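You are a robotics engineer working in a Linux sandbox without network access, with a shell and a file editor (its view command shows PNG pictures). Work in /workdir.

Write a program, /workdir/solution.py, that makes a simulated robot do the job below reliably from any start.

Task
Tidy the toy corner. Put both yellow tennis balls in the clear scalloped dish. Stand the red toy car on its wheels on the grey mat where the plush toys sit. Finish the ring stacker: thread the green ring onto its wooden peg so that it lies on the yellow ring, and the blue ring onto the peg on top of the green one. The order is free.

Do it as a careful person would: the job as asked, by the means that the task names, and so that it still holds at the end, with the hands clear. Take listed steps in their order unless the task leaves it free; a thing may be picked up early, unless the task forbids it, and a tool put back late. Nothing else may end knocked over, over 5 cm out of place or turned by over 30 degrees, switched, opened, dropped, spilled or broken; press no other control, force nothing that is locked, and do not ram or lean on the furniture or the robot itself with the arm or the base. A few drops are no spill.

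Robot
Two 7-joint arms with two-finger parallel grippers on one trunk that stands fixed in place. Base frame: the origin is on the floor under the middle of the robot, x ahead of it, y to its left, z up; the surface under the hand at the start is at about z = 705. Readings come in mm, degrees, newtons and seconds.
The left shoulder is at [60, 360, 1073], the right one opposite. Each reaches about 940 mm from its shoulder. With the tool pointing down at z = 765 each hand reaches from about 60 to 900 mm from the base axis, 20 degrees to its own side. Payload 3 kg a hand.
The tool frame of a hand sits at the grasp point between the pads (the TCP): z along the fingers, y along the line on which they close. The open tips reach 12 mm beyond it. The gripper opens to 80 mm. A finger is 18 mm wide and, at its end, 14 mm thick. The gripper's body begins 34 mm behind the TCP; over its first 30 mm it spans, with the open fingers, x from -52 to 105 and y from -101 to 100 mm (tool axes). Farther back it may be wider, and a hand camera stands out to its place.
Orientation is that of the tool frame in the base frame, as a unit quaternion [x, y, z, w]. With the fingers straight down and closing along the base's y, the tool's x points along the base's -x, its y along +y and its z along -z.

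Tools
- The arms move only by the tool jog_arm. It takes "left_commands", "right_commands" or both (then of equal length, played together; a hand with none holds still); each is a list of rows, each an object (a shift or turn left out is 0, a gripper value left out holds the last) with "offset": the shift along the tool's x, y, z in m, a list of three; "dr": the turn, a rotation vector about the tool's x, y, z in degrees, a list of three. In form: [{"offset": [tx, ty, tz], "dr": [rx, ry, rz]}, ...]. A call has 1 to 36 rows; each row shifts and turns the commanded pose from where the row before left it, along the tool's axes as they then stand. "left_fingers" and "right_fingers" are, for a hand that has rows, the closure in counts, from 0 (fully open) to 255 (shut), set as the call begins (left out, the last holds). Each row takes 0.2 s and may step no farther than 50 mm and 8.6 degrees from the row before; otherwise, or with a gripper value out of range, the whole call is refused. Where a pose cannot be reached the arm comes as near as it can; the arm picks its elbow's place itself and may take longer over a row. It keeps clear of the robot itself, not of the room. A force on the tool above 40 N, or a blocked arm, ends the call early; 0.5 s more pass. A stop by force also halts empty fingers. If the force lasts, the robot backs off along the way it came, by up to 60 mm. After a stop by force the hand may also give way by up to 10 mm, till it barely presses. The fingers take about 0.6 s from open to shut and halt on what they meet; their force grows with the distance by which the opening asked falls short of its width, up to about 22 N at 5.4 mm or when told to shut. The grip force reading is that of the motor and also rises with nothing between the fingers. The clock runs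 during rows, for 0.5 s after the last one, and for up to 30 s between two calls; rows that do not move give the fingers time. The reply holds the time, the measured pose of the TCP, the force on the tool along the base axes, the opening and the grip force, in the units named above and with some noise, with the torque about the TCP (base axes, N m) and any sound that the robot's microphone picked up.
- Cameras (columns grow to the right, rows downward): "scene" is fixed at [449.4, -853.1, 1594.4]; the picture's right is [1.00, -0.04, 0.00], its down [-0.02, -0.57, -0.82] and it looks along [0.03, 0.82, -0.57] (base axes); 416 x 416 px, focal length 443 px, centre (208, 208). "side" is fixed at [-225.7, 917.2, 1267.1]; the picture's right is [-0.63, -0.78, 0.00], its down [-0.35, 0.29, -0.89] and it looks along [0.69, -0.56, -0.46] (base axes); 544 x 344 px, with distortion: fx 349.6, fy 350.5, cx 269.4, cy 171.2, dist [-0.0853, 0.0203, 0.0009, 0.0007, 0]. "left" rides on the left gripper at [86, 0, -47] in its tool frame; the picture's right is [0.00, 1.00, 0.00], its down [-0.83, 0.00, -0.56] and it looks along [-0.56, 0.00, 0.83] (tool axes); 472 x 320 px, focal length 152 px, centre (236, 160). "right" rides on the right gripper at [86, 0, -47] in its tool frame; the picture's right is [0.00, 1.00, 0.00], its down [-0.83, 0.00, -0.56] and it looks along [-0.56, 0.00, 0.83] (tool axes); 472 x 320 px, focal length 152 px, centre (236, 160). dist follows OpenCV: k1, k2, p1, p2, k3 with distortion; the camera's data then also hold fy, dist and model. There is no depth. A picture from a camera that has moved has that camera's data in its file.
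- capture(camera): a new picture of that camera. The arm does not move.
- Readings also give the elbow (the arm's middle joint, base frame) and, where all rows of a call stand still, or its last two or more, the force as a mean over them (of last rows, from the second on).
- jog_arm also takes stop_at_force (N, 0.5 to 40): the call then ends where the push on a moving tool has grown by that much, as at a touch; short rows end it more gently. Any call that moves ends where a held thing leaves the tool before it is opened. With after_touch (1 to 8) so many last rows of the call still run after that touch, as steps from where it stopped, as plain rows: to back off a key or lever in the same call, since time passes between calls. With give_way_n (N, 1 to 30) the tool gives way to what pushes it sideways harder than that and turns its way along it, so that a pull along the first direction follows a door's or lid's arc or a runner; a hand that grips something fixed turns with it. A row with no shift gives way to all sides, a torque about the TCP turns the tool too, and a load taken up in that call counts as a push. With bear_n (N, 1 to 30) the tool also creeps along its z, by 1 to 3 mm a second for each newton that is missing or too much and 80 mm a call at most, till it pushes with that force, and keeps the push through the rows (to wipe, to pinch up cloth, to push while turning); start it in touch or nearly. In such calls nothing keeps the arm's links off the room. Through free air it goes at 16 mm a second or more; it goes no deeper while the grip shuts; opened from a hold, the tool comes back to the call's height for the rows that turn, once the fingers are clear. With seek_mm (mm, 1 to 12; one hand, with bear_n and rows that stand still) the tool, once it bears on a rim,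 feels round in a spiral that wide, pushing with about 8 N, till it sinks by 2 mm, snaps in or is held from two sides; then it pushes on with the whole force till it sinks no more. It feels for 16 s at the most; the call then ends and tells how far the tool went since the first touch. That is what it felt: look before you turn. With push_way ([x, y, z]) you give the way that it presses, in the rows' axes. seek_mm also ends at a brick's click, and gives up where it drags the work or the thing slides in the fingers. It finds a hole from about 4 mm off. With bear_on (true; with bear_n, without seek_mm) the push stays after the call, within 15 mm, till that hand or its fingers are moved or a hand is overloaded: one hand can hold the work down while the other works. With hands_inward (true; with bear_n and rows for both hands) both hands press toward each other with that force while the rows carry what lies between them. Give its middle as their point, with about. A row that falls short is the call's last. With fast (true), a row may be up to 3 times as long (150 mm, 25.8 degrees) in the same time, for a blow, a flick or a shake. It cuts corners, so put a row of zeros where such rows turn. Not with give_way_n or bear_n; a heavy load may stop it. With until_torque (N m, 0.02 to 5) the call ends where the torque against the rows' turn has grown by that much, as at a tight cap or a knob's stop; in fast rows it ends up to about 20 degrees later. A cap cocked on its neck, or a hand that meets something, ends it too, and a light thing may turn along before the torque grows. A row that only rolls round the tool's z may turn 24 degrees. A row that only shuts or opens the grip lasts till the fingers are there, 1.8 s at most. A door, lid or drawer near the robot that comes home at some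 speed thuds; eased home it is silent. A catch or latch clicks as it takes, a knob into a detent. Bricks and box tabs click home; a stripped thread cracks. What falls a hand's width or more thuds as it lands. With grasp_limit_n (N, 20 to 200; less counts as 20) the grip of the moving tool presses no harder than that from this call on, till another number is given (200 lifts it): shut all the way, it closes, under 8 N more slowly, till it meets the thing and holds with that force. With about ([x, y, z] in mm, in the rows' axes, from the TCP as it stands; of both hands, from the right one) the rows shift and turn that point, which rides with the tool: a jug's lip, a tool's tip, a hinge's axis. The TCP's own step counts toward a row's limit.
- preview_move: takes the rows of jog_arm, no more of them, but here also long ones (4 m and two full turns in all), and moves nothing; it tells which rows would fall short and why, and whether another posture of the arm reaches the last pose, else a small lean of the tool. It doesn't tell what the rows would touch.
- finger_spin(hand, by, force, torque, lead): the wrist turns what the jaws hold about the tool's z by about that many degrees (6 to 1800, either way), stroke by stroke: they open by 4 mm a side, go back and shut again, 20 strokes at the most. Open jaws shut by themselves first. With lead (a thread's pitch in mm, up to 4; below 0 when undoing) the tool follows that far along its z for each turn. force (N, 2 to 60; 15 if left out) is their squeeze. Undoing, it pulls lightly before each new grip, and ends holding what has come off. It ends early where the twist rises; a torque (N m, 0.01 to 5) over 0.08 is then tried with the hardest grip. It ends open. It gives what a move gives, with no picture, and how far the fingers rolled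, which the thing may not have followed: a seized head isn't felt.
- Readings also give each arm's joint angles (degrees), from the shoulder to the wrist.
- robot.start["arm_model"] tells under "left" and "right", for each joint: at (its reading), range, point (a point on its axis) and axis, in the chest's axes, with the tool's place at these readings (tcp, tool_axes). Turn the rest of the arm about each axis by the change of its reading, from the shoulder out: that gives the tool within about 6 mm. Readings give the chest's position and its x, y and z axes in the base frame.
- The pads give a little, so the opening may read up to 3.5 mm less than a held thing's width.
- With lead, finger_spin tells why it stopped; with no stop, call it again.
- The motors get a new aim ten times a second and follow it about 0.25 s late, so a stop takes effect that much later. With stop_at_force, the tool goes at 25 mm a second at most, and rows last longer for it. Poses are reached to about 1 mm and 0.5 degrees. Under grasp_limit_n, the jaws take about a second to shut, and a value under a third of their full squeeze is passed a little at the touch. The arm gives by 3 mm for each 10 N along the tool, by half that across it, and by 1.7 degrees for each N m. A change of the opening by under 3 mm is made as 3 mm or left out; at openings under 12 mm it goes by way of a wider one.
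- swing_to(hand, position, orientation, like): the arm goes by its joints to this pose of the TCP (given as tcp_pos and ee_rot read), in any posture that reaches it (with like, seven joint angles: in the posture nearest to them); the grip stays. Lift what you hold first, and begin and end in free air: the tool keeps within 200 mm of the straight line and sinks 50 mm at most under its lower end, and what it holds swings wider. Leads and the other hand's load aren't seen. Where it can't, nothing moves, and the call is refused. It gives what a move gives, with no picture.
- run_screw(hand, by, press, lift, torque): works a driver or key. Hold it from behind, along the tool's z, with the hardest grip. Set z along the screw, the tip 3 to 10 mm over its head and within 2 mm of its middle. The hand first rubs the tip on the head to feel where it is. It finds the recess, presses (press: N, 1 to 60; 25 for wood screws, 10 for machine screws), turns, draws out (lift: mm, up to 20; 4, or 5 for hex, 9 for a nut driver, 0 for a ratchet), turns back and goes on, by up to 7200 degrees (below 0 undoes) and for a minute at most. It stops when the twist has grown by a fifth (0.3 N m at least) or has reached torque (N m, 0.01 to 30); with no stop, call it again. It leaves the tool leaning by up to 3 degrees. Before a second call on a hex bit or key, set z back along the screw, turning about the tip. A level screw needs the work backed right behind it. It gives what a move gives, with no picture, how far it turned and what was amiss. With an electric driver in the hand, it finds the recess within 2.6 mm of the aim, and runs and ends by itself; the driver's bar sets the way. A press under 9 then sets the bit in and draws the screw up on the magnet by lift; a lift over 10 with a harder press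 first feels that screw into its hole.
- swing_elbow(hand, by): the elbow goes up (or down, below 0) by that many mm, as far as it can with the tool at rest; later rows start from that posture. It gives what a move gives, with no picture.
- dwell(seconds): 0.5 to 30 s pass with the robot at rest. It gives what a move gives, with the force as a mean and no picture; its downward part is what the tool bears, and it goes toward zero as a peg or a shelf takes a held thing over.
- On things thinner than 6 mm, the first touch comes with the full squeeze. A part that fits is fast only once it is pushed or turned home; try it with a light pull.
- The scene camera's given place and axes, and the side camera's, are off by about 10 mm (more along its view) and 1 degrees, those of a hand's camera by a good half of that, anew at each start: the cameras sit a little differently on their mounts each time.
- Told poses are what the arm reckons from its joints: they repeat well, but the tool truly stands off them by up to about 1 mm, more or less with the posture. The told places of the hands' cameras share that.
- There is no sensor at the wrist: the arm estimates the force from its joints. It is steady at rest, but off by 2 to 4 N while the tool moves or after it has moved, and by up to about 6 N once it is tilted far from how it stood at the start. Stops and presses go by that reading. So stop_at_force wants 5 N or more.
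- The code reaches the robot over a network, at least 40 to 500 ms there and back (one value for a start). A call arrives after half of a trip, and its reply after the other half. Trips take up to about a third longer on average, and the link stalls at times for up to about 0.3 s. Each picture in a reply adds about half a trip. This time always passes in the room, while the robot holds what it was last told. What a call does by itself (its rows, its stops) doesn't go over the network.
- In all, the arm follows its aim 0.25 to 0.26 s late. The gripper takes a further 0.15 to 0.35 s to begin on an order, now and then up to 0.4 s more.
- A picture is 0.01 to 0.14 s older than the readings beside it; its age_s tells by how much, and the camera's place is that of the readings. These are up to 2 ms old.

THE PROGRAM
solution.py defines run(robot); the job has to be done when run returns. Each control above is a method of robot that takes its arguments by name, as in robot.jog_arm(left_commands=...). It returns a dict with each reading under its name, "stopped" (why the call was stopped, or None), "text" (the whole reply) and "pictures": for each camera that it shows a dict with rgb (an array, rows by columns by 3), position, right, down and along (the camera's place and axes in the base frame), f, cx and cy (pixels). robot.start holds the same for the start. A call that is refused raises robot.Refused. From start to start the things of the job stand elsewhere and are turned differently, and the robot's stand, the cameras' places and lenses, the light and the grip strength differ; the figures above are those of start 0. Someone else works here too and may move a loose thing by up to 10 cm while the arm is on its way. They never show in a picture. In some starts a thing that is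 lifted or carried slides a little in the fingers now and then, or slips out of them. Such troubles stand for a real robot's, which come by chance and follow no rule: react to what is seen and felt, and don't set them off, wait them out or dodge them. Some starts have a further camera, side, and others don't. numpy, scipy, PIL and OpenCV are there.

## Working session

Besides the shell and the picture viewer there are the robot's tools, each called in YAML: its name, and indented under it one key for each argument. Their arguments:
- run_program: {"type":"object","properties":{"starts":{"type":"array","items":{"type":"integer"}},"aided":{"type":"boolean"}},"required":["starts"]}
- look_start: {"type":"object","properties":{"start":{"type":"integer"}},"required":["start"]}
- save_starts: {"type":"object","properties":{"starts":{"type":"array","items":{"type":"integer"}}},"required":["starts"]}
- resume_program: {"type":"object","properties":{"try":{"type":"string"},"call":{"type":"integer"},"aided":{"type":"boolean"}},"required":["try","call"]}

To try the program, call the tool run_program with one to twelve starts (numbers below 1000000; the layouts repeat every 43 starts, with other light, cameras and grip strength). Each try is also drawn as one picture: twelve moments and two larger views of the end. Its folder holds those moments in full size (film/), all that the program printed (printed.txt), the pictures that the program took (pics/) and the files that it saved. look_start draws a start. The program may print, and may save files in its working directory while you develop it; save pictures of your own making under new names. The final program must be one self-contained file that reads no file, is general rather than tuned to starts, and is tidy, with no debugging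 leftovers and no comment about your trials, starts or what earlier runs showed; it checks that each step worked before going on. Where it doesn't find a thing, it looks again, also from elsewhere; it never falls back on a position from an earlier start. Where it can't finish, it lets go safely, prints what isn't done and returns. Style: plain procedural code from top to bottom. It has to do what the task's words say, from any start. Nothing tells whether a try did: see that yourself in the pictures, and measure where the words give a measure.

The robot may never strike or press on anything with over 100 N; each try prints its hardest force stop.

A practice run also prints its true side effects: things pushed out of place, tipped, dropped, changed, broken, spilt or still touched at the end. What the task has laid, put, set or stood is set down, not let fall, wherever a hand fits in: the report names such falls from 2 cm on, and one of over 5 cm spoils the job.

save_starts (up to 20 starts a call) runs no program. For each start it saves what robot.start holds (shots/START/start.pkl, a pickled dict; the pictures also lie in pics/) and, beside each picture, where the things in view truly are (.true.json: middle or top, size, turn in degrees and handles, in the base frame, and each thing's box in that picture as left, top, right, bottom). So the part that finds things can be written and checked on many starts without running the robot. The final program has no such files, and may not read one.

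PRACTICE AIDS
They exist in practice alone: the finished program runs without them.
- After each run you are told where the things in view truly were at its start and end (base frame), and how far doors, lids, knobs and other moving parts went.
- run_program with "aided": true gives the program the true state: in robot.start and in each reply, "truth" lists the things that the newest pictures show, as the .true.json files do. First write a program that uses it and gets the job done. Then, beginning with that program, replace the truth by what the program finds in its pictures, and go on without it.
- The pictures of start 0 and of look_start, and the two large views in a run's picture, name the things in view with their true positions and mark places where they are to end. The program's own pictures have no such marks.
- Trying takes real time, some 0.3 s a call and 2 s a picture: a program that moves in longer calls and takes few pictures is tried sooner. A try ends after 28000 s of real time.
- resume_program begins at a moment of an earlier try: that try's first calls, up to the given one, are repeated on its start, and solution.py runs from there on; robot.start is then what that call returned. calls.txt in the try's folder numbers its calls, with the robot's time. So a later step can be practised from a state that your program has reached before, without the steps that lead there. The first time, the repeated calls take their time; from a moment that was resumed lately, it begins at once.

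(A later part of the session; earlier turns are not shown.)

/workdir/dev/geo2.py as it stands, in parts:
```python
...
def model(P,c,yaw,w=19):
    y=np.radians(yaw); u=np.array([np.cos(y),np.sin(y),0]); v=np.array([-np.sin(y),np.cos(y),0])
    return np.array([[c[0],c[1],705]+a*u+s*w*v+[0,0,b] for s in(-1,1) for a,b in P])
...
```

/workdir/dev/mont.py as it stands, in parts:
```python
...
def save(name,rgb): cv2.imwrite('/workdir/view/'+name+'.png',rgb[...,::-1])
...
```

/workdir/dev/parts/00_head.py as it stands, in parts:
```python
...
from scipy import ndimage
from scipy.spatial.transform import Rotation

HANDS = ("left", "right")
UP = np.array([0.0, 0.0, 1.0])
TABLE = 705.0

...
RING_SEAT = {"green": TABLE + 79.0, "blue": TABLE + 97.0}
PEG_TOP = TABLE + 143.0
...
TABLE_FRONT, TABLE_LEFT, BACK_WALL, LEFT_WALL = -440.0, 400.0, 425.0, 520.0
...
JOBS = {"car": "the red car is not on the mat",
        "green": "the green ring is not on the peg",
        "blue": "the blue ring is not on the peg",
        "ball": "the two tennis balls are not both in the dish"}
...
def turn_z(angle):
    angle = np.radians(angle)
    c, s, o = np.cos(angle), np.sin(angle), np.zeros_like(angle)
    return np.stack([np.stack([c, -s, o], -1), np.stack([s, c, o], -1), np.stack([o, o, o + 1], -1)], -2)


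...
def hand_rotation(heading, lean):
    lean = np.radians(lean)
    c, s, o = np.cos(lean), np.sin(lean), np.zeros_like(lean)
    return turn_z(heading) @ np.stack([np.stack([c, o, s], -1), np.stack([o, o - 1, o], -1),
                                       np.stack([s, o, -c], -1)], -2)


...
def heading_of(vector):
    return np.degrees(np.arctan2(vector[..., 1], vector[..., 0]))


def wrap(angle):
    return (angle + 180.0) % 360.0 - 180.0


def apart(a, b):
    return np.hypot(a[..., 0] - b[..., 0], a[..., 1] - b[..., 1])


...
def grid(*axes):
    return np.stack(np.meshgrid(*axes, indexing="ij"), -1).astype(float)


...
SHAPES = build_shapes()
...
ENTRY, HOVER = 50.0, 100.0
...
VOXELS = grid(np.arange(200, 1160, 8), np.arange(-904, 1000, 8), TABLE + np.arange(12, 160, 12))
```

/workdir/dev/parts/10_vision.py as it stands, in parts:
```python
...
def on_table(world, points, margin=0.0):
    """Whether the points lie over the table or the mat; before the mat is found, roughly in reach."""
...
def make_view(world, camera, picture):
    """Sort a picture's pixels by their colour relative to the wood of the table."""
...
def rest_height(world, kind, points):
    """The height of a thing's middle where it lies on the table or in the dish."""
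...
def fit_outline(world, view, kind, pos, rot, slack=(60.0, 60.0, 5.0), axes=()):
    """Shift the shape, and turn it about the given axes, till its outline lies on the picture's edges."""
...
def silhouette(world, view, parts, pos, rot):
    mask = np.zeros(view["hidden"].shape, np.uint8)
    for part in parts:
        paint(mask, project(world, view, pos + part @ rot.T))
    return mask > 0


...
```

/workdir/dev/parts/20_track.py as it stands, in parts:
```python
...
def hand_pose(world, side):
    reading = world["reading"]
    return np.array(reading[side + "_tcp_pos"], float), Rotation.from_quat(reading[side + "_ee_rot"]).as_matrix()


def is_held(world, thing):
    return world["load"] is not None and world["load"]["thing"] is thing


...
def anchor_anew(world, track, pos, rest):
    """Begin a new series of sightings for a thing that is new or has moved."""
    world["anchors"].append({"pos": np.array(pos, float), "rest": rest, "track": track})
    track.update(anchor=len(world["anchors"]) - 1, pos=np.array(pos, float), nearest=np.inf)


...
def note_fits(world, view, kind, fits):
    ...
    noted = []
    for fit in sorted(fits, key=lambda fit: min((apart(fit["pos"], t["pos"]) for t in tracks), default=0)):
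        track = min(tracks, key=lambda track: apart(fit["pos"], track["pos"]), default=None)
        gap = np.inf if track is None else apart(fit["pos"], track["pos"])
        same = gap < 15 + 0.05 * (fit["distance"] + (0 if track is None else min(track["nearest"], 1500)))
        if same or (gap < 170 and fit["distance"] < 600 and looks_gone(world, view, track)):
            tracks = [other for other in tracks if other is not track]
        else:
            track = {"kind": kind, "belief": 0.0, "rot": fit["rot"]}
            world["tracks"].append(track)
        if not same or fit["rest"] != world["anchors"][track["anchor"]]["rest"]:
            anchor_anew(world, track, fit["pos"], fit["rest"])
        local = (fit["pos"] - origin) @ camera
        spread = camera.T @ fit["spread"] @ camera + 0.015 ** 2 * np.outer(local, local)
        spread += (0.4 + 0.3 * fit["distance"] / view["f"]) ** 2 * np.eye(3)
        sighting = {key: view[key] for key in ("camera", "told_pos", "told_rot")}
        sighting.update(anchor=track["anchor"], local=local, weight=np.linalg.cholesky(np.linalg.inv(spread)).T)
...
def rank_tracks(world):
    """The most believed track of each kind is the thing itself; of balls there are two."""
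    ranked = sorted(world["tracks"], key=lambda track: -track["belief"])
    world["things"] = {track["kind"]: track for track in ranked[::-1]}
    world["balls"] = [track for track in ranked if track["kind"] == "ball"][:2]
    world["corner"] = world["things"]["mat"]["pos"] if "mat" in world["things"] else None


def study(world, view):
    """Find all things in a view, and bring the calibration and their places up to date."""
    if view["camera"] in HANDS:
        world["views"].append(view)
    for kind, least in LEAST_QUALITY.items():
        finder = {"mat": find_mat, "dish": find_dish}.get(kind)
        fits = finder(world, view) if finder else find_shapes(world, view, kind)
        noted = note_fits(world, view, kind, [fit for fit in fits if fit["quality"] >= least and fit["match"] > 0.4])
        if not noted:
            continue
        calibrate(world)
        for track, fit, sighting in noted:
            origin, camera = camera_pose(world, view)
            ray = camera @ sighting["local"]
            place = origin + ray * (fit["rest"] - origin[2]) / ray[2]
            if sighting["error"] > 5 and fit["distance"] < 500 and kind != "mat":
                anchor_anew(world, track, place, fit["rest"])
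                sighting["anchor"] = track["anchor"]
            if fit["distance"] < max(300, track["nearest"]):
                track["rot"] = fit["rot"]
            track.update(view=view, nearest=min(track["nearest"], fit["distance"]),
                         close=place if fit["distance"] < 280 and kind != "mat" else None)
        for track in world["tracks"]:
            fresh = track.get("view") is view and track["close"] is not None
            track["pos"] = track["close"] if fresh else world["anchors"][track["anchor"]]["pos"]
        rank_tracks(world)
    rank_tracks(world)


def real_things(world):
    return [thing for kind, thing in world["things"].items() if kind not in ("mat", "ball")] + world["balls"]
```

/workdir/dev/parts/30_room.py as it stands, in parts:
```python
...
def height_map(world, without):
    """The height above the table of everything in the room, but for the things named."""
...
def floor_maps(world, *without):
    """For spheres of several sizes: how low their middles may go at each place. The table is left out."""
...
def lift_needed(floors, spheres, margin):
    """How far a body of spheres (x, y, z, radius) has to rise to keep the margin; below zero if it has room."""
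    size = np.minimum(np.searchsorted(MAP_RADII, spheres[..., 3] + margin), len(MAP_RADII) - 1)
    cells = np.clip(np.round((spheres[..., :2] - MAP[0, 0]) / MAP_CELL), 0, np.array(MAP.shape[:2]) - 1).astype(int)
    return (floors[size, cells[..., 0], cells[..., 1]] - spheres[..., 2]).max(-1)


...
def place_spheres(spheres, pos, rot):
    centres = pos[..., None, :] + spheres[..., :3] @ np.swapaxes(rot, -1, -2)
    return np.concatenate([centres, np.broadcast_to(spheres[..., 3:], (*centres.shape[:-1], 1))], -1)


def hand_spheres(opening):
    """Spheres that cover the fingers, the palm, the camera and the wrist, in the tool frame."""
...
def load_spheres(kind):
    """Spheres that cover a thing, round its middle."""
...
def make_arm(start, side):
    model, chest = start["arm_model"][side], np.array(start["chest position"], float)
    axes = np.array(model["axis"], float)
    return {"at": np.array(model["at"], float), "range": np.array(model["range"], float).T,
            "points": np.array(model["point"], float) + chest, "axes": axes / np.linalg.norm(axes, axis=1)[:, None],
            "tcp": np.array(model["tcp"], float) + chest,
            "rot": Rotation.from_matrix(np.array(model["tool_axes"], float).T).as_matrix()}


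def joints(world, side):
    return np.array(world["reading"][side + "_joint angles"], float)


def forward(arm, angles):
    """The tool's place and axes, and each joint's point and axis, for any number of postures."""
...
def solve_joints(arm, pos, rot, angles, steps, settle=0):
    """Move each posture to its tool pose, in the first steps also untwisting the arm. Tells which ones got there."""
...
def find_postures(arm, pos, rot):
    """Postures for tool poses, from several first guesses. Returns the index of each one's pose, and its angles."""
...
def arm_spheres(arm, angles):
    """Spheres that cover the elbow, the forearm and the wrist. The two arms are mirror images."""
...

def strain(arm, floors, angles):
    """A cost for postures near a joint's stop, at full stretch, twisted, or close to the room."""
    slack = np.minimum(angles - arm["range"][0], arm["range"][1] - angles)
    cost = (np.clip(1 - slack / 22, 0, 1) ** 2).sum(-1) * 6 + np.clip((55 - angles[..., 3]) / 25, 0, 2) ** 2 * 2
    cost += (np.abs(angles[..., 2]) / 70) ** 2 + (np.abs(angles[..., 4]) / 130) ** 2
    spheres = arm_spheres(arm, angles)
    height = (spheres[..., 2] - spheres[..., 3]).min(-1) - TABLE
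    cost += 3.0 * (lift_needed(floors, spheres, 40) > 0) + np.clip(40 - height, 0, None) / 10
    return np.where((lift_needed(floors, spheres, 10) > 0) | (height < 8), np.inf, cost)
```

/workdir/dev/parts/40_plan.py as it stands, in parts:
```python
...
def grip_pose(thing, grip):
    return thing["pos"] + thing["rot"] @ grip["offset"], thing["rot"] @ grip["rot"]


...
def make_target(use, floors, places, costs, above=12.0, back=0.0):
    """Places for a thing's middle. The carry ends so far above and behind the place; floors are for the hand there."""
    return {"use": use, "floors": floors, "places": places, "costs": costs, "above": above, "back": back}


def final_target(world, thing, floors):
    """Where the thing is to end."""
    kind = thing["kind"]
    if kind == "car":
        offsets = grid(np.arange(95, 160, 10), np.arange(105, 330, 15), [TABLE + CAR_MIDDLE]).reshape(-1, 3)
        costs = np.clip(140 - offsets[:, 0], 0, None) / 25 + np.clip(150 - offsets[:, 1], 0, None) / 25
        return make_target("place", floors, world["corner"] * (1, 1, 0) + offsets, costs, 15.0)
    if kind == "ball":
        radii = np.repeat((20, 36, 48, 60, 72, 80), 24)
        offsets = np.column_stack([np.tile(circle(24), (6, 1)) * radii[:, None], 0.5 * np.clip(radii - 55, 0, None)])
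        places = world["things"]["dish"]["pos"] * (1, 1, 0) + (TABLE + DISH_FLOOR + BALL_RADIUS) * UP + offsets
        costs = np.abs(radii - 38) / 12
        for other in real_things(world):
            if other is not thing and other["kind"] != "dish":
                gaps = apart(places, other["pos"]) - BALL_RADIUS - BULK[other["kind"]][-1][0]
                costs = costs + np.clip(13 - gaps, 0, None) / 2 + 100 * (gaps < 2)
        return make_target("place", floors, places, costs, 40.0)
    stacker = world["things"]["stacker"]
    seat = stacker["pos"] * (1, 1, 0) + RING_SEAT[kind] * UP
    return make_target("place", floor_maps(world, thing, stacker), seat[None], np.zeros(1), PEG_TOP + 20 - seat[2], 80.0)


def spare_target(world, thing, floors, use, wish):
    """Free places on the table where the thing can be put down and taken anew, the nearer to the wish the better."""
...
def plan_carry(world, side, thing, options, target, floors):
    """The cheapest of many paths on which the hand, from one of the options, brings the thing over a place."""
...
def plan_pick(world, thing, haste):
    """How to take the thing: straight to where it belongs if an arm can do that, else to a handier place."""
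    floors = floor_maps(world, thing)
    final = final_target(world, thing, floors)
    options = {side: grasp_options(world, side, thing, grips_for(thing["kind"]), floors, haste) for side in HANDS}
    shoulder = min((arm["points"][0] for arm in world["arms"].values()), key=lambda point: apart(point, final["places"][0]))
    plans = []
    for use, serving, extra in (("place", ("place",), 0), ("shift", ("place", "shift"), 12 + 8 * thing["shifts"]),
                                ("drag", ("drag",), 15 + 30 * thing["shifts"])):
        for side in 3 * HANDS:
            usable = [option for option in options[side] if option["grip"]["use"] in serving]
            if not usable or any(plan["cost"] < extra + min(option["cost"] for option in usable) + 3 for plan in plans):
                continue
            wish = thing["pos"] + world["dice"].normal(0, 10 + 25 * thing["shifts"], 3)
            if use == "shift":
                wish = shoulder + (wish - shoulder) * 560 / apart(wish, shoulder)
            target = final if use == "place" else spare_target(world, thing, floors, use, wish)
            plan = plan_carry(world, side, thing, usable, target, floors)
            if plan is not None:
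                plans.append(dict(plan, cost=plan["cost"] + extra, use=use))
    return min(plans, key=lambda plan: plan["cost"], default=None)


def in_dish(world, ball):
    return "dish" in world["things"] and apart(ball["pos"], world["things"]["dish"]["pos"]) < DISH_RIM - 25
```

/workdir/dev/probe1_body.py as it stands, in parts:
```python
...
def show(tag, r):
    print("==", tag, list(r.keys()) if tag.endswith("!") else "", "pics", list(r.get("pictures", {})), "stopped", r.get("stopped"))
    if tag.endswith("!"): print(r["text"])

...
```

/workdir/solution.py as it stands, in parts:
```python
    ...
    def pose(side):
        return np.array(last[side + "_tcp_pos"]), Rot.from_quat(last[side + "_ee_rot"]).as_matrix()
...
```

```bash
cd /workdir/dev; python3 - <<'EOF'
p='parts/30_room.py'
s=open(p).read()
s=s.replace('''def strain(arm, floors, angles):
    """A cost for postures near a joint's stop, at full stretch, twisted, or close to the room."""''','''def body_spheres(arm, angles):
    pos, rot, _, _ = forward(arm, angles)
    return np.concatenate([arm_spheres(arm, angles), place_spheres(hand_spheres(80.0), pos, rot)], -2)


def least_gap(spheres, others):
    gaps = cdist(spheres[..., :3].reshape(-1, 3), others[:, :3]) - others[:, 3]
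    return (gaps.min(1).reshape(spheres.shape[:-1]) - spheres[..., 3]).min(-1)


def strain(arm, floors, angles):
    """A cost for postures near a joint's stop, at full stretch, twisted, or close to the room or the resting arm."""''')
s=s.replace('''    return np.where((lift_needed(floors, spheres, 10) > 0) | (height < 8), np.inf, cost)''','''    touching = (lift_needed(floors, spheres, 10) > 0) | (height < 8) | (least_gap(spheres, arm["neighbour"]) < 70)
    return np.where(touching, np.inf, cost)''')
s=s.replace('''"rot": Rotation.from_matrix(np.array(model["tool_axes"], float).T).as_matrix()}''','''"rot": Rotation.from_matrix(np.array(model["tool_axes"], float).T).as_matrix(), "neighbour": np.zeros((1, 4))}''')
open(p,'w').write(s)
p='parts/00_head.py'
s=open(p).read()
s=s.replace('from scipy.spatial.transform import Rotation\n','from scipy.spatial.distance import cdist\nfrom scipy.spatial.transform import Rotation, Slerp\n')
s=s.replace('HANDS = ("left", "right")\n','HANDS = ("left", "right")\nOTHER = {"left": "right", "right": "left"}\n')
s=s.replace('''def apart(a, b):''','''def angle_between(rot, other):
    return np.degrees(Rotation.from_matrix(rot.T @ other).magnitude())


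def apart(a, b):''')
open(p,'w').write(s)
p='parts/40_plan.py'
s=open(p).read()
s=s.replace('''    return make_target("place", floor_maps(world, thing, stacker), seat[None], np.zeros(1), PEG_TOP + 20 - seat[2], 80.0)''','''    floors = floor_maps(world, thing, stacker, world["things"].get("green"))
    return make_target("place", floors, seat[None], np.zeros(1), PEG_TOP + 20 - seat[2], 80.0)''')
s=s.replace('''plans.append(dict(plan, cost=plan["cost"] + extra, use=use))''','''plans.append(dict(plan, cost=plan["cost"] + extra, use=use, wish=wish))''')
open(p,'w').write(s)
p='parts/20_track.py'
s=open(p).read()
s=s.replace('''track = {"kind": kind, "belief": 0.0, "rot": fit["rot"]}''','''track = {"kind": kind, "belief": 0.0, "rot": fit["rot"], "shifts": 0}''')
s=s.replace('''            track.update(view=view, nearest''','''            track["checked"] = track.get("checked") or (view["camera"] in HANDS and fit["distance"] < 480)
            track.update(view=view, nearest''')
s=s.replace('''        for track in world["tracks"]:
            fresh = track.get("view") is view and track["close"] is not None
            track["pos"] = track["close"] if fresh else world["anchors"][track["anchor"]]["pos"]
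''','''        for track in world["tracks"]:
            if not is_held(world, track):
                fresh = track["view"] is view and track["close"] is not None
                track["pos"] = track["close"] if fresh else world["anchors"][track["anchor"]]["pos"]
''')
s=s.replace('''    ranked = sorted(world["tracks"], key=lambda track: -track["belief"])''','''    ranked = sorted(world["tracks"], key=lambda track: (not is_held(world, track), -track["belief"]))''')
open(p,'w').write(s)
EOF
cat > parts/50_move.py <<'EOF'
# ---------------------------------------------------------------- moving

def send(world, tool, **arguments):
    """Make a call and keep its readings. Returns why it ended early, or None."""
    robot, load = world["robot"], world["load"]
    try:
        world["reading"] = getattr(robot, tool)(**arguments)
    except robot.Refused as refusal:
        return str(refusal) or "refused"
    if load is not None:
        pos, rot = hand_pose(world, load["side"])
        load["thing"].update(pos=pos + rot @ load["pos"], rot=rot @ load["rot"])
    return world["reading"]["stopped"]


def set_fingers(world, side, opening):
    if abs(world["reading"][side + "_width"] - opening) > 2:
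        send(world, "jog_arm", **{side + "_commands": [{}], side + "_fingers": round(255 * (1 - opening / 80))})


def glide(world, side, poses, stride=16.0, **options):
    """Move the tool evenly along straight pieces through the poses. Tells whether it got to the end."""
    positions, rots = map(np.array, zip(hand_pose(world, side), *poses))
    turns = np.degrees(Rotation.from_matrix(rots[:-1].swapaxes(1, 2) @ rots[1:]).magnitude())
    times = np.r_[0, np.cumsum(np.maximum(np.linalg.norm(np.diff(positions, axis=0), axis=1) / stride, turns / 5) + 1e-4)]
    ticks = np.linspace(0, times[-1], int(times[-1]) + 2)[1:]
    positions = np.column_stack([np.interp(ticks, times, axis) for axis in positions.T])
    points = list(zip(positions, Slerp(times, Rotation.from_matrix(rots))(ticks).as_matrix()))
    while points:
        part, points = [hand_pose(world, side)] + points[:36], points[36:]
        rows = [{"offset": ((end - start) @ before / 1000).tolist(),
                 "dr": Rotation.from_matrix(before.T @ after).as_rotvec(degrees=True).tolist()}
                for (start, before), (end, after) in zip(part, part[1:])]
        stopped = send(world, "jog_arm", **{side + "_commands": rows}, **options)
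        pos, rot = hand_pose(world, side)
        if stopped or np.linalg.norm(pos - part[-1][0]) > 6 or angle_between(rot, part[-1][1]) > 3:
            return False
    return True


def back_away(world, side, rise=HOVER):
    """Draw the fingers back along themselves, then lift the hand."""
    pos, rot = hand_pose(world, side)
    back = pos - ENTRY * rot[:, 2]
    return glide(world, side, [(back, rot), (back + rise * UP, rot)])


def plan_route(world, side, goal):
    """Postures that lead the empty hand to the goal, clear of the room and of the other arm."""
    arm, dice, start, count = world["arms"][side], world["dice"], joints(world, side), 240
    ends = np.array([start, goal])
    pos, rot, _, _ = forward(arm, ends)
    raised = solve_joints(arm, np.column_stack([pos[:, :2], np.maximum(pos[:, 2], TABLE + 290)]), rot, ends, 12)[0]
    inner = np.where(dice.random((count, 1, 1)) < 0.5, ends, raised)
    middle = inner.mean(1) + dice.normal(0, 1, (count, 7)) * dice.choice((0, 10, 25, 45), (count, 1))
    middle = np.clip(middle, arm["range"][0] + 15, arm["range"][1] - 15)
    routes = np.stack([np.tile(start, (count, 1)), inner[:, 0], middle, inner[:, 1], np.tile(goal, (count, 1))], 1)
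    moves = np.diff(routes, axis=1)
    postures = routes[:, :-1, None] + np.linspace(0.1, 1, 10)[:, None] * moves[:, :, None]
    spheres, floors = body_spheres(arm, postures), floor_maps(world)
    height = (spheres[..., 2] - spheres[..., 3]).min(-1) - TABLE
    gap = least_gap(spheres, body_spheres(world["arms"][OTHER[side]], joints(world, OTHER[side])))
    risk = sum(weight * ((lift_needed(floors, spheres, margin) > 0) | (height < margin + 15) | (gap < margin))
               for margin, weight in ((6, 400), (25, 8), (50, 2)))
    lengths = np.linalg.norm(moves, axis=2)
    costs = ((1 + risk.mean(2)) * lengths).sum(1)
    best = costs.argmin()
    if (risk[best] * (lengths[best] > 1)[:, None] >= 400).sum() > 2:
        return None
    straight = np.allclose(routes[best, 2], inner[best].mean(0))
    return [posture for index, posture in enumerate(routes[best]) if not (straight and index == 2)]


def travel(world, side, goal):
    """Swing the arm to a posture, in legs that are short enough to stay on the planned way."""
    route = plan_route(world, side, goal)
    if route is None:
        return False
    for start, end in zip(route, route[1:]):
        legs = int(np.ceil(np.abs(end - start).max() / 65 - 0.01))
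        for leg in range(legs):
            angles = start + (end - start) * (leg + 1) / legs
            pos, rot, _, _ = forward(world["arms"][side], angles)
            stopped = send(world, "swing_to", hand=side, position=pos.tolist(),
                           orientation=Rotation.from_matrix(rot).as_quat().tolist(), like=angles.tolist())
            if stopped or np.abs(joints(world, side) - angles).max() > 50:
                return False
    return True


def choose_rest_postures(world):
    """Each arm waits high up in front of its own shoulder, away from the wall."""
    wall = hand_pose(world, "left")[0][1] + 210 if world["corner"] is None else world["corner"][1] + LEFT_WALL
    for side, y in (("left", min(480.0, wall - 210)), ("right", -500.0)):
        arm = world["arms"][side]
        _, angles = find_postures(arm, np.array([[360.0, y, TABLE + 390]]), hand_rotation(180.0, 0.0)[None])
        arm["rest"] = angles[np.abs(angles[:, [2, 4, 6]]).sum(1).argmin()]
        world["arms"][OTHER[side]]["neighbour"] = body_spheres(arm, arm["rest"])


def park(world, side):
    arm = world["arms"][side]
    if np.linalg.norm(hand_pose(world, side)[0] - forward(arm, arm["rest"])[0]) < 40:
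        return True
    return travel(world, side, arm["rest"]) or travel(world, side, arm["rest"])


# ---------------------------------------------------------------- looking

def see_load(world, view):
    """Measure how the held thing sits in the fingers."""
    load = world["load"]
    thing, (pos, rot) = load["thing"], hand_pose(world, load["side"])
    axes = [] if thing["kind"] == "ball" else [rot[:, 1]]
    fits = [fit_outline(world, view, thing["kind"], thing["pos"] + rot @ slide, thing["rot"], (8.0, 8.0, 8.0), axes)
            for slide in grid((0, -9, 9), [0], (0, -9, 9)).reshape(-1, 3)]
    fit = max(filter(None, fits), key=lambda fit: fit["quality"], default=None)
    if fit is not None and fit["quality"] > 0.5:
        load.update(pos=(fit["pos"] - pos) @ rot, rot=rot.T @ fit["rot"])
        thing.update(pos=fit["pos"], rot=fit["rot"])


def look(world, camera):
    view = make_view(world, camera, world["robot"].capture(camera=camera)["pictures"][camera])
    if world["load"] is not None:
        thing = world["load"]["thing"]
        if camera == world["load"]["side"]:
            see_load(world, view)
        held = silhouette(world, view, sum(SHAPES[thing["kind"]], []), thing["pos"], thing["rot"])
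        view["hidden"] |= ndimage.binary_dilation(held, iterations=5)
    study(world, view)
    return view


def look_at(world, spot, sides=HANDS, heading=None, distance=330.0):
    """Bring a hand's camera over a spot of the table and take a picture."""
    headings, leans, slants = grid(np.arange(0, 360, 30), (34, 12), (0, 1)).reshape(-1, 3).T
    rot, floors, choices = hand_rotation(headings, leans), floor_maps(world), []
    wish = world["dice"].uniform(0, 360) if heading is None else heading
    for side in sides:
        arm = world["arms"][side]
        inward = (arm["points"][0] - spot) * (1, 1, 0) / apart(arm["points"][0], spot)
        pos = np.r_[spot[:2], TABLE + distance] + 150 * slants[:, None] * inward - rot @ (86, 0, -47)
        index, angles = find_postures(arm, pos, rot)
        costs = strain(arm, floors, angles) + 3 * slants[index] + np.abs(wrap(headings[index] - wish)) / 25
        costs += np.abs(angles - joints(world, side)).max(1) / 100
        costs += np.where(lift_needed(floors, body_spheres(arm, angles), 35) > 0, np.inf, 0)
        choices += [(cost, side, posture) for cost, posture in zip(costs, angles) if np.isfinite(cost)]
    for _, side, posture in sorted(choices, key=lambda choice: choice[0])[:2]:
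        if park(world, OTHER[side]) and travel(world, side, posture):
            return look(world, side)
    return None


def survey(world):
    """Look over the table with both hands, from several headings, which also calibrates their cameras."""
    pictures = world["robot"].start["pictures"]
    for camera in sorted(pictures, key=lambda camera: camera not in HANDS):
        study(world, make_view(world, camera, pictures[camera]))
    for side, stops in (("right", ((500, -500, 270), (650, -380, 180), (480, -260, 90))),
                        ("left", ((500, -250, 270), (660, -30, 180), (480, 150, 90)))):
        for x, y, heading in stops:
            choose_rest_postures(world)
            y += 200 if world["corner"] is None else world["corner"][1]
            look_at(world, np.array([x, min(y, 120) if side == "right" else max(y, -120), TABLE]), [side], heading)
    choose_rest_postures(world)


def search(world, kind, count=1):
    """Look over the whole table, nearest to the last mishap first, till enough things of the kind are known."""
    spots = grid((330, 560, 790), np.arange(-750, 900, 240), [TABLE]).reshape(-1, 3)
    spots = spots[on_table(world, spots)]
    spots = spots[np.argsort(apart(spots, world["mishap"]))]
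    for spot in [world["mishap"], *spots[:14]]:
        if sum(track["kind"] == kind for track in world["tracks"]) >= count:
            return True
        look_at(world, spot)
        look(world, "scene")
    return False


def forget(world, thing):
    world["tracks"] = [track for track in world["tracks"] if track is not thing]
    world["mishap"] = thing["pos"]
    rank_tracks(world)


def check_on(world, thing):
    """Look at the thing from near by, twice if need be. If it isn't there, forget it."""
    for distance in (270.0, 340.0):
        if not thing["checked"]:
            look_at(world, thing["pos"], distance=distance)
    if not thing["checked"]:
        forget(world, thing)


EOF
cat > parts/60_jobs.py <<'EOF'
# ---------------------------------------------------------------- handling

def approach(world, thing):
    """Bring a hand over the thing, planning anew after each look till the plan fits where the hand is."""
    looked = None
    for haste in (0.01, 0.08, 0.08, 0.08):
        plan = plan_pick(world, thing, haste)
        if plan is None:
            return None
        side, hover = plan["side"], plan["option"]["hover"]
        pos, rot, _, _ = forward(world["arms"][side], hover)
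        if looked == side and np.abs(joints(world, side) - hover).max() < 35 and apart(pos, hand_pose(world, side)[0]) < 40:
            return plan if glide(world, side, [(pos, rot)]) else None
        set_fingers(world, side, 80)
        if not (park(world, OTHER[side]) and travel(world, side, hover)):
            continue
        if look(world, side) is not thing["view"]:
            thing["checked"] = False
            return None
        looked = side
    return None


def grasp(world, thing, plan):
    """Come down to the thing, look once more, and close the fingers on it. Tells whether it is held."""
    side, option = plan["side"], plan["option"]
    grip = option["grip"]
    set_fingers(world, side, grip["opening"])
    arrived = glide(world, side, [(option["pos"] - ENTRY * option["rot"][:, 2], option["rot"])])
    seen = arrived and look(world, side) is thing["view"]
    pos, rot = grip_pose(thing, grip)
    if not seen or np.linalg.norm(pos - option["pos"]) > 12 or angle_between(rot, option["rot"]) > 12:
        glide(world, side, [forward(world["arms"][side], option["hover"])[:2]])
        return False
    glide(world, side, [(pos - 0.8 * ENTRY * rot[:, 2], rot), (pos, rot)], 5.0, stop_at_force=6)
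    if np.linalg.norm(hand_pose(world, side)[0] - pos) < 4:
        set_fingers(world, side, 0)
        if -7 < world["reading"][side + "_width"] - grip["width"] < 4:
            tcp, tool = hand_pose(world, side)
            world["load"] = {"side": side, "thing": thing, "grip": grip,
                             "pos": (thing["pos"] - tcp) @ tool * (1, 0, 1), "rot": rot.T @ thing["rot"]}
            return True
    set_fingers(world, side, grip["opening"])
    back_away(world, side)
    thing["checked"] = False
    return False


def holding(world):
    load = world["load"]
    return world["reading"][load["side"] + "_width"] > load["grip"]["width"] - 12


def carry(world, use, wish):
    """Bring the held thing over its target and look at both. Returns the place to lower it to, or None."""
    load = world["load"]
    side, thing, place, paused = load["side"], load["thing"], None, False
    for _ in range(7):
        floors = floor_maps(world, thing)
        target = final_target(world, thing, floors) if use == "place" else spare_target(world, thing, floors, use, wish)
        if place is not None:
            nearest = target["places"][(target["costs"] + apart(target["places"], place) / 3).argmin()]
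            if apart(nearest, place) < 20:
                return nearest
        pos, rot = hand_pose(world, side)
        spheres = np.vstack([place_spheres(hand_spheres(load["grip"]["opening"]), pos, rot),
                             place_spheres(load_spheres(thing["kind"]), thing["pos"], thing["rot"])])
        option = {"angles": joints(world, side), "cost": 0.0, "pos": pos, "rot": rot, "spheres": spheres}
        plans = filter(None, (plan_carry(world, side, thing, [option], target, floors) for _ in range(2)))
        plan, place = min(plans, key=lambda plan: plan["cost"], default=None), None
        if plan is None:
            return None
        far = [pose for pose in plan["path"] if apart(pose[0], plan["path"][-1][0]) > 170]
        pause = use == "place" and len(far) > 8 and not paused
        arrived = glide(world, side, far if pause else plan["path"], 8.0 if use == "drag" else 16.0)
        if not holding(world):
            return None
        if use == "drag":
            return thing["pos"]
        paused = paused or pause
        look(world, "scene" if pause else side)
        if arrived and not pause:
            place = plan["place"]
    return None


def lower(world, place):
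    """Centre the held thing over the place and lower it till it touches. Tells whether it got down there."""
    side, thing = world["load"]["side"], world["load"]["thing"]
    for last in (thing["kind"] not in RING_SEAT, True):
        pos, rot = hand_pose(world, side)
        if apart(place, thing["pos"]) > 0.8:
            glide(world, side, [(pos + (place - thing["pos"]) * (1, 1, 0), rot)], 12.0)
        if last or not holding(world):
            break
        look(world, side)
    if not holding(world):
        return False
    pos, rot = hand_pose(world, side)
    glide(world, side, [(pos + place - 8 * UP - thing["pos"], rot)], 4.0, stop_at_force=5.5)
    return holding(world) and thing["pos"][2] < place[2] + 9


def let_go(world, rest):
    """Open the fingers, take the hand away and look at what has become of the thing."""
    load = world["load"]
    side, thing, dropped = load["side"], load["thing"], not holding(world)
    world["load"] = None
    anchor_anew(world, thing, np.r_[thing["pos"][:2], rest], rest)
    thing.update(rot=turn_z(heading_of(thing["rot"][:, 0]) if thing["kind"] == "car" else 0.0), checked=False, close=None)
    if dropped:
        pos, rot = hand_pose(world, side)
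        glide(world, side, [(pos + max(0.0, TABLE + 220 - pos[2]) * UP, rot)])
        set_fingers(world, side, 80)
        send(world, "dwell", seconds=2.0)
    else:
        set_fingers(world, side, load["grip"]["opening"])
        back_away(world, side)
    look(world, side)


def move_thing(world, thing):
    """One go at taking the thing and putting it where it belongs, or on the way there."""
    plan = approach(world, thing)
    if plan is None or not grasp(world, thing, plan):
        return
    side, first = plan["side"], thing["pos"]
    thing["shifts"] = 0 if plan["use"] == "place" else thing["shifts"] + 1
    for use, wish in [(plan["use"], plan["wish"])] * 2 + [("shift", None)] * 2 * (plan["use"] != "drag"):
        place = carry(world, use, thing["pos"] if wish is None else wish)
        if not holding(world):
            break
        if place is not None and (use == "drag" or lower(world, place)):
            return let_go(world, place[2] if use == "place" and thing["kind"] in RING_SEAT else table_height(world, thing))
        if place is not None and holding(world):
            pos, rot = hand_pose(world, side)
            glide(world, side, [(pos + 25 * UP, rot)], 8.0)
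    if holding(world):
        lower(world, np.r_[thing["pos"][:2], first[2]])
    let_go(world, table_height(world, thing))


def table_height(world, thing):
    return float(rest_height(world, thing["kind"], thing["pos"]))


# ---------------------------------------------------------------- the job

def in_place(world, thing):
    kind = thing["kind"]
    if kind == "ball":
        return in_dish(world, thing)
    if kind == "car":
        return world["corner"] is not None and (thing["pos"] - world["corner"])[:2].min() > 80
    stacker = world["things"].get("stacker")
    return stacker is not None and apart(thing["pos"], stacker["pos"]) < 15 and abs(thing["pos"][2] - RING_SEAT[kind]) < 8


def things_of(world, kind):
    return world["balls"] if kind == "ball" else [world["things"][kind]] if kind in world["things"] else []


def is_done(world, kind):
    """Whether the things of a kind have been seen where they belong. A seated blue ring hides the green one."""
    if kind == "green" and any(in_place(world, ring) for ring in things_of(world, "blue")):
        return True
    things = things_of(world, kind)
    return len(things) == 1 + (kind == "ball") and all(thing["checked"] and in_place(world, thing) for thing in things)


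def work_on(world, kind):
    """Take the next step of one part of the job: find what is missing, check what is unsure, or move a thing."""
    home = {"car": "mat", "ball": "dish"}.get(kind, "stacker")
    if not search(world, home):
        return
    things = [thing for thing in things_of(world, kind) if not (thing["checked"] and in_place(world, thing))]
    if not things:
        search(world, kind, 1 + (kind == "ball"))
    elif not things[0]["checked"]:
        check_on(world, things[0])
    elif home != "mat" and not world["things"][home]["checked"]:
        check_on(world, world["things"][home])
    else:
        move_thing(world, things[world["dice"].integers(len(things))])


def make_world(robot):
    start = robot.start
    return {"robot": robot, "reading": start, "arms": {side: make_arm(start, side) for side in HANDS}, "load": None,
            "mounts": {camera: np.zeros(6) for camera in start["pictures"]}, "wood": {}, "anchors": [], "sightings": [],
            "tracks": [], "things": {}, "balls": [], "corner": None, "mishap": np.array([560.0, 0.0, TABLE]),
            "views": [], "free votes": np.zeros(VOXELS.shape[:-1], int), "full votes": np.zeros(VOXELS.shape[:-1], int),
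            "dice": np.random.default_rng(0)}


def run(robot):
    world = make_world(robot)
    survey(world)
    steps, reviews = dict.fromkeys(JOBS, 0), 0
    while True:
        waiting = [kind for kind in JOBS if not is_done(world, kind) and steps[kind] < 16
                   and (kind != "blue" or is_done(world, "green"))]
        if waiting:
            kind = min(waiting, key=lambda kind: steps[kind] // 4)
            steps[kind] += 1
            work_on(world, kind)
        elif reviews < 1:
            reviews += 1
            for thing in real_things(world):
                thing["checked"] = thing["view"] is world["views"][-1] if world["views"] else False
        else:
            break
    for side in HANDS:
        park(world, side)
    for kind, complaint in JOBS.items():
        if not is_done(world, kind):
            print("Not done:", complaint)
EOF
cat > debug.py <<'EOF'


# ================================================================ DEBUG (practice only)
import time as _time, pickle as _pickle
np.set_printoptions(suppress=True, precision=1, linewidth=200)
_NM={'ball':'tennis ball','green':'green stacking ring','blue':'blue stacking ring','car':'toy car','stacker':'ring stacker','dish':'clear scalloped dish'}
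_D={'n':0,'log':open('log.txt','w'),'pics':[],'calls':0,'last':{}}
def _p(*a, loud=False):
    print(*a, file=_D['log'], flush=True)
    if loud: print(*a)
_send=send
def send(world, tool, **a):
    r=_send(world, tool, **a); R=world['reading']; _D['calls']+=1
    side=a.get('hand') or ('left' if 'left_commands' in a else 'right')
    _p('  #%d t%.0f'%(_D['calls'],R['t']),tool,side[0],len(a.get(side+'_commands',[])) or '',a.get(side+'_fingers',''),'p',np.array(R[side+'_tcp_pos']),'q',np.round(R[side+'_joint angles']).astype(int).tolist(),
       ('dq %.0f'%np.abs(np.array(a['like'])-R[side+'_joint angles']).max()) if 'like' in a else '','F',R[side+'_force'],'w',R[side+'_width'],(r or '')[:150],R.get('heard') or '')
    if r and 'by as much as was asked' not in r: _p('t%.0f STOP'%R['t'],tool,r[:130],loud=True)
    return r
def _truth(T,t):
    L=[u for u in T if u['name']==_NM.get(t['kind']) and 'centre' in u]
    return min(L,key=lambda u:np.linalg.norm(np.array(u['centre'])-t['pos']),default=None)
_note=note_fits
def note_fits(world,view,kind,fits):
    view.setdefault('fits',[]).extend((kind,f) for f in fits)
    return _note(world,view,kind,fits)
_see=see_load
def see_load(world,view):
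    l=world['load']; p0,r0=l['pos'].copy(),l['rot'].copy(); _see(world,view)
    _p('    load',l['thing']['kind'],'was',p0,'now',l['pos'],'turned %.1f'%angle_between(r0,l['rot']),'tilt %.1f'%np.degrees(np.arccos(min(1,l['thing']['rot'][2,2]))),'' if np.abs(p0-l['pos']).max()>0 else 'NOFIT')
class _Robot:
    def __init__(s,r): s.r=r
    def __getattr__(s,k): return getattr(s.r,k)
    def capture(s,camera):
        r=s.r.capture(camera=camera); _D['calls']+=1; _D['n']+=1; _D['truth']=r.get('truth',[]); _D['pic']=r['pictures'][camera]; return r
_look=look
def look(world,camera):
    v=_look(world,camera); T=_D['truth']; out=[]
    for t in world['tracks']:
        if t['view'] is v or is_held(world,t):
            u=_truth(T,t); f=[f for k,f in v.get('fits',[]) if k==t['kind'] and apart(f['pos'],t['pos'])<50]
            real=any(t is x for x in real_things(world)) or t is world['things'].get('mat')
            s='%s%s'%(t['kind'][:2],'' if real else '?')+('H' if is_held(world,t) else '')+('(q%.2f d%.0f)'%(f[0]['quality'],f[0]['distance']) if f else '')
            if u is not None:
                s+=str((t['pos']-u['centre'])[:3 if is_held(world,t) else 2])
                if t['kind']=='car': s+='y%.0f'%wrap(heading_of(t['rot'][:,0])-u['yaw'])
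                if u.get('tilt',0)>2 and t['kind']!='ball': s+='tilt%d'%u['tilt']
            else: s+='@'+str(t['pos'].round())
            out.append(s)
    _p(' #%d look'%_D['calls'],_D['n'],camera,' '.join(out))
    for u in T:
        if 'centre' in u and u['name']!='tennis ball':
            o=_D['last'].get(u['name']); _D['last'][u['name']]=u['centre']
            if o is not None and np.linalg.norm(np.array(o)-u['centre'])>2.5: _p('      moved',u['name'],o,'->',u['centre'])
    _D['pics'].append((camera,_D['pic'],{k:x for k,x in world['reading'].items() if k not in('pictures','text','truth')},T,{k:x.copy() for k,x in world['mounts'].items()},world['corner'],
        None if world['load'] is None else dict(world['load'],thing={k:world['load']['thing'][k] for k in('kind','pos','rot')})))
    return v
def _wrap(name,show,loud=False):
    f=globals()[name]
    def g(*a,**k):
        t=_time.process_time(); r=f(*a,**k); s=show(a,r)
        if s: _p('t%.0f'%a[0]['reading']['t'],name,s,'(%.1fs)'%(_time.process_time()-t),loud=loud and (loud is True or loud(r)))
        return r
    globals()[name]=g
_wrap('plan_pick',lambda a,r:'%s@%s '%(a[1]['kind'],a[1]['pos'].round())+('NONE' if r is None else '%s %s c%.1f head %.0f lean %.0f -> %s'%(r['side'],r['use'],r['cost'],heading_of(r['option']['rot'][:,0]),np.degrees(np.arccos(-r['option']['rot'][2,2])),r['place'].round())),lambda r:r is None)
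_wrap('plan_route',lambda a,r:'NONE' if r is None else '',True)
_wrap('approach',lambda a,r:a[1]['kind']+' FAILED' if r is None else '',True)
_wrap('grasp',lambda a,r:'%s %s %s %s'%(a[1]['kind'],a[2]['side'],a[2]['use'],r),True)
_wrap('carry',lambda a,r:'%s %s'%(a[1],r),lambda r:r is None)
_wrap('lower',lambda a,r:'%s z %.1f'%(r,a[0]['load']['thing']['pos'][2]-a[1][2]),lambda r:not r)
_wrap('glide',lambda a,r:'' if r else 'short by %s'%(hand_pose(a[0],a[1])[0]-a[2][-1][0]))
_wrap('check_on',lambda a,r:'%s %s'%(a[1]['kind'],a[1]['checked']))
_wrap('forget',lambda a,r:'%s@%s'%(a[1]['kind'],a[1]['pos'].round()),True)
_wrap('survey',lambda a,r:' '.join('%s %s %s'%(c,m[:3],np.degrees(m[3:]).round(2)) for c,m in a[0]['mounts'].items())+' corner %s'%a[0]['corner'])
_make=make_world
def make_world(robot):
    _D['world']=_make(robot); return _D['world']
_run=run
def run(robot):
    try: _run(_Robot(robot))
    finally:
        w=_D['world']; _p('end t%.0f pics %d cpu %.0f'%(w['reading']['t'],_D['n'],_time.process_time()),loud=True)
        _p(' '.join('%s %s %s'%(c,m[:3],np.degrees(m[3:]).round(2)) for c,m in w['mounts'].items()))
        _pickle.dump(_D['pics'],open('pics.pkl','wb')); np.save('heights.npy',height_map(w,()).astype(np.int16))
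EOF
cat > build.sh <<'EOF'
#!/bin/bash
cd /workdir/dev
if [ "$1" = clean ]; then cat parts/*.py > ../solution.py; else cat parts/*.py debug.py > ../solution.py; fi
python3 -m pyflakes ../solution.py 2>/dev/null | head; python3 -c "compile(open('/workdir/solution.py').read(),'s','exec')"; wc -l ../solution.py
EOF
chmod +x build.sh; ./build.sh
```

```text
1487 ../solution.py
```

run_program:
  starts: [0]
  aided: true

```text
start 0: the program ran to its end; ended at 414 s after 209 calls; force stops 0; side effects: none; picture: runs/005_start0/film.png
truly, at the start (base frame, mm): tennis ball middle [554.0, 588.0, 738.0], turned -4.0 degrees; clear scalloped dish middle [544.0, 312.0, 720.0], turned 68.0 degrees; tennis ball middle [321.0, 652.0, 738.0], turned 166.0 degrees; toy car middle [912.0, 179.0, 736.0], turned -19.0 degrees; grey top top [865.0, 659.0, 705.0], turned -90.0 degrees; green stacking ring middle [280.0, 209.0, 714.0], turned -1.0 degrees; ring stacker middle [632.0, 52.0, 776.0], turned -170.0 degrees; blue stacking ring middle [480.0, -61.0, 714.0], turned -90.0 degrees; yellow stacking ring middle [632.0, 52.0, 766.0], turned -171.0 degrees; orange stacking ring middle [632.0, 52.0, 748.0], turned -171.0 degrees; red stacking ring middle [632.0, 52.0, 730.0], turned -170.0 degrees; red cube block middle [630.0, -140.0, 721.0], turned -90.0 degrees; shape sorter lid middle [763.0, -215.0, 794.0], turned to -0.0 degrees (shut 0.0, open 115.0); blue cylinder block middle [608.0, -193.0, 724.0], turned -73.0 degrees; shape sorter box middle [765.0, -215.0, 747.0], turned -90.0 degrees; yellow triangle block middle [635.0, -243.0, 724.0], turned -56.0 degrees
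truly, at the end (base frame, mm): tennis ball middle [556.0, 587.0, 738.0], turned -4.0 degrees; clear scalloped dish middle [544.0, 312.0, 720.0], turned 68.0 degrees; tennis ball middle [322.0, 649.0, 738.0], turned 165.0 degrees; toy car middle [810.0, 586.0, 736.0], turned 26.0 degrees; grey top top [865.0, 659.0, 705.0], turned -90.0 degrees; green stacking ring middle [628.0, 49.0, 784.0], turned -66.0 degrees; ring stacker middle [631.0, 52.0, 776.0], turned -170.0 degrees; blue stacking ring middle [632.0, 53.0, 802.0], turned -90.0 degrees; glockenspiel mallet middle [512.0, -470.0, 713.0], turned -90.0 degrees; toy glockenspiel middle [600.0, -470.0, 718.0], turned -90.0 degrees
truly, parts that move: shape sorter lid turns from 0 (shut) to 115 (open) degrees: -0 at the start, -0 to -0 on the way, -0 at the end; rear wheels of the red toy car turns from 0 (shut) to 360 (open) degrees: 0 at the start, -201.3 to 0 on the way, -194.6 at the end; front wheels of the red toy car turns from 0 (shut) to 360 (open) degrees: 0 at the start, -55.8 to 45 on the way, 45 at the end; top grey drawer slides from 0 (shut) to 296 (open) mm: 0 at the start, 0 to 0 on the way, 0 at the end; music box drum turns from 0 (shut) to 360 (open) degrees: 0 at the start, 0 to 0 on the way, 0 at the end; middle grey drawer slides from 0 (shut) to 296 (open) mm: 0 at the start, 0 to 0 on the way, 0 at the end
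t52 grasp car left place False (0.2s)
t64 grasp car left place True (0.2s)
t102 grasp green left place True (0.1s)
t110 STOP jog_arm stopped in row 5 (left hand): the held thing left the tool; the commanded pose is now the measured one
t110 carry place None (2.9s)
t129 grasp green left place True (0.2s)
t166 grasp blue right place True (0.2s)
t209 grasp ball left place False (0.1s)
t229 grasp ball left place False (0.2s)
t250 grasp ball left place False (0.1s)
t269 grasp ball left place False (0.1s)
t290 grasp ball left place False (0.3s)
t309 grasp ball left place False (0.1s)
t332 grasp ball left place False (0.5s)
t351 grasp ball left place False (0.2s)
t372 grasp ball left place False (0.2s)
t389 grasp ball left place False (0.1s)
Not done: the two tennis balls are not both in the dish
end t414 pics 55 cpu 99
```

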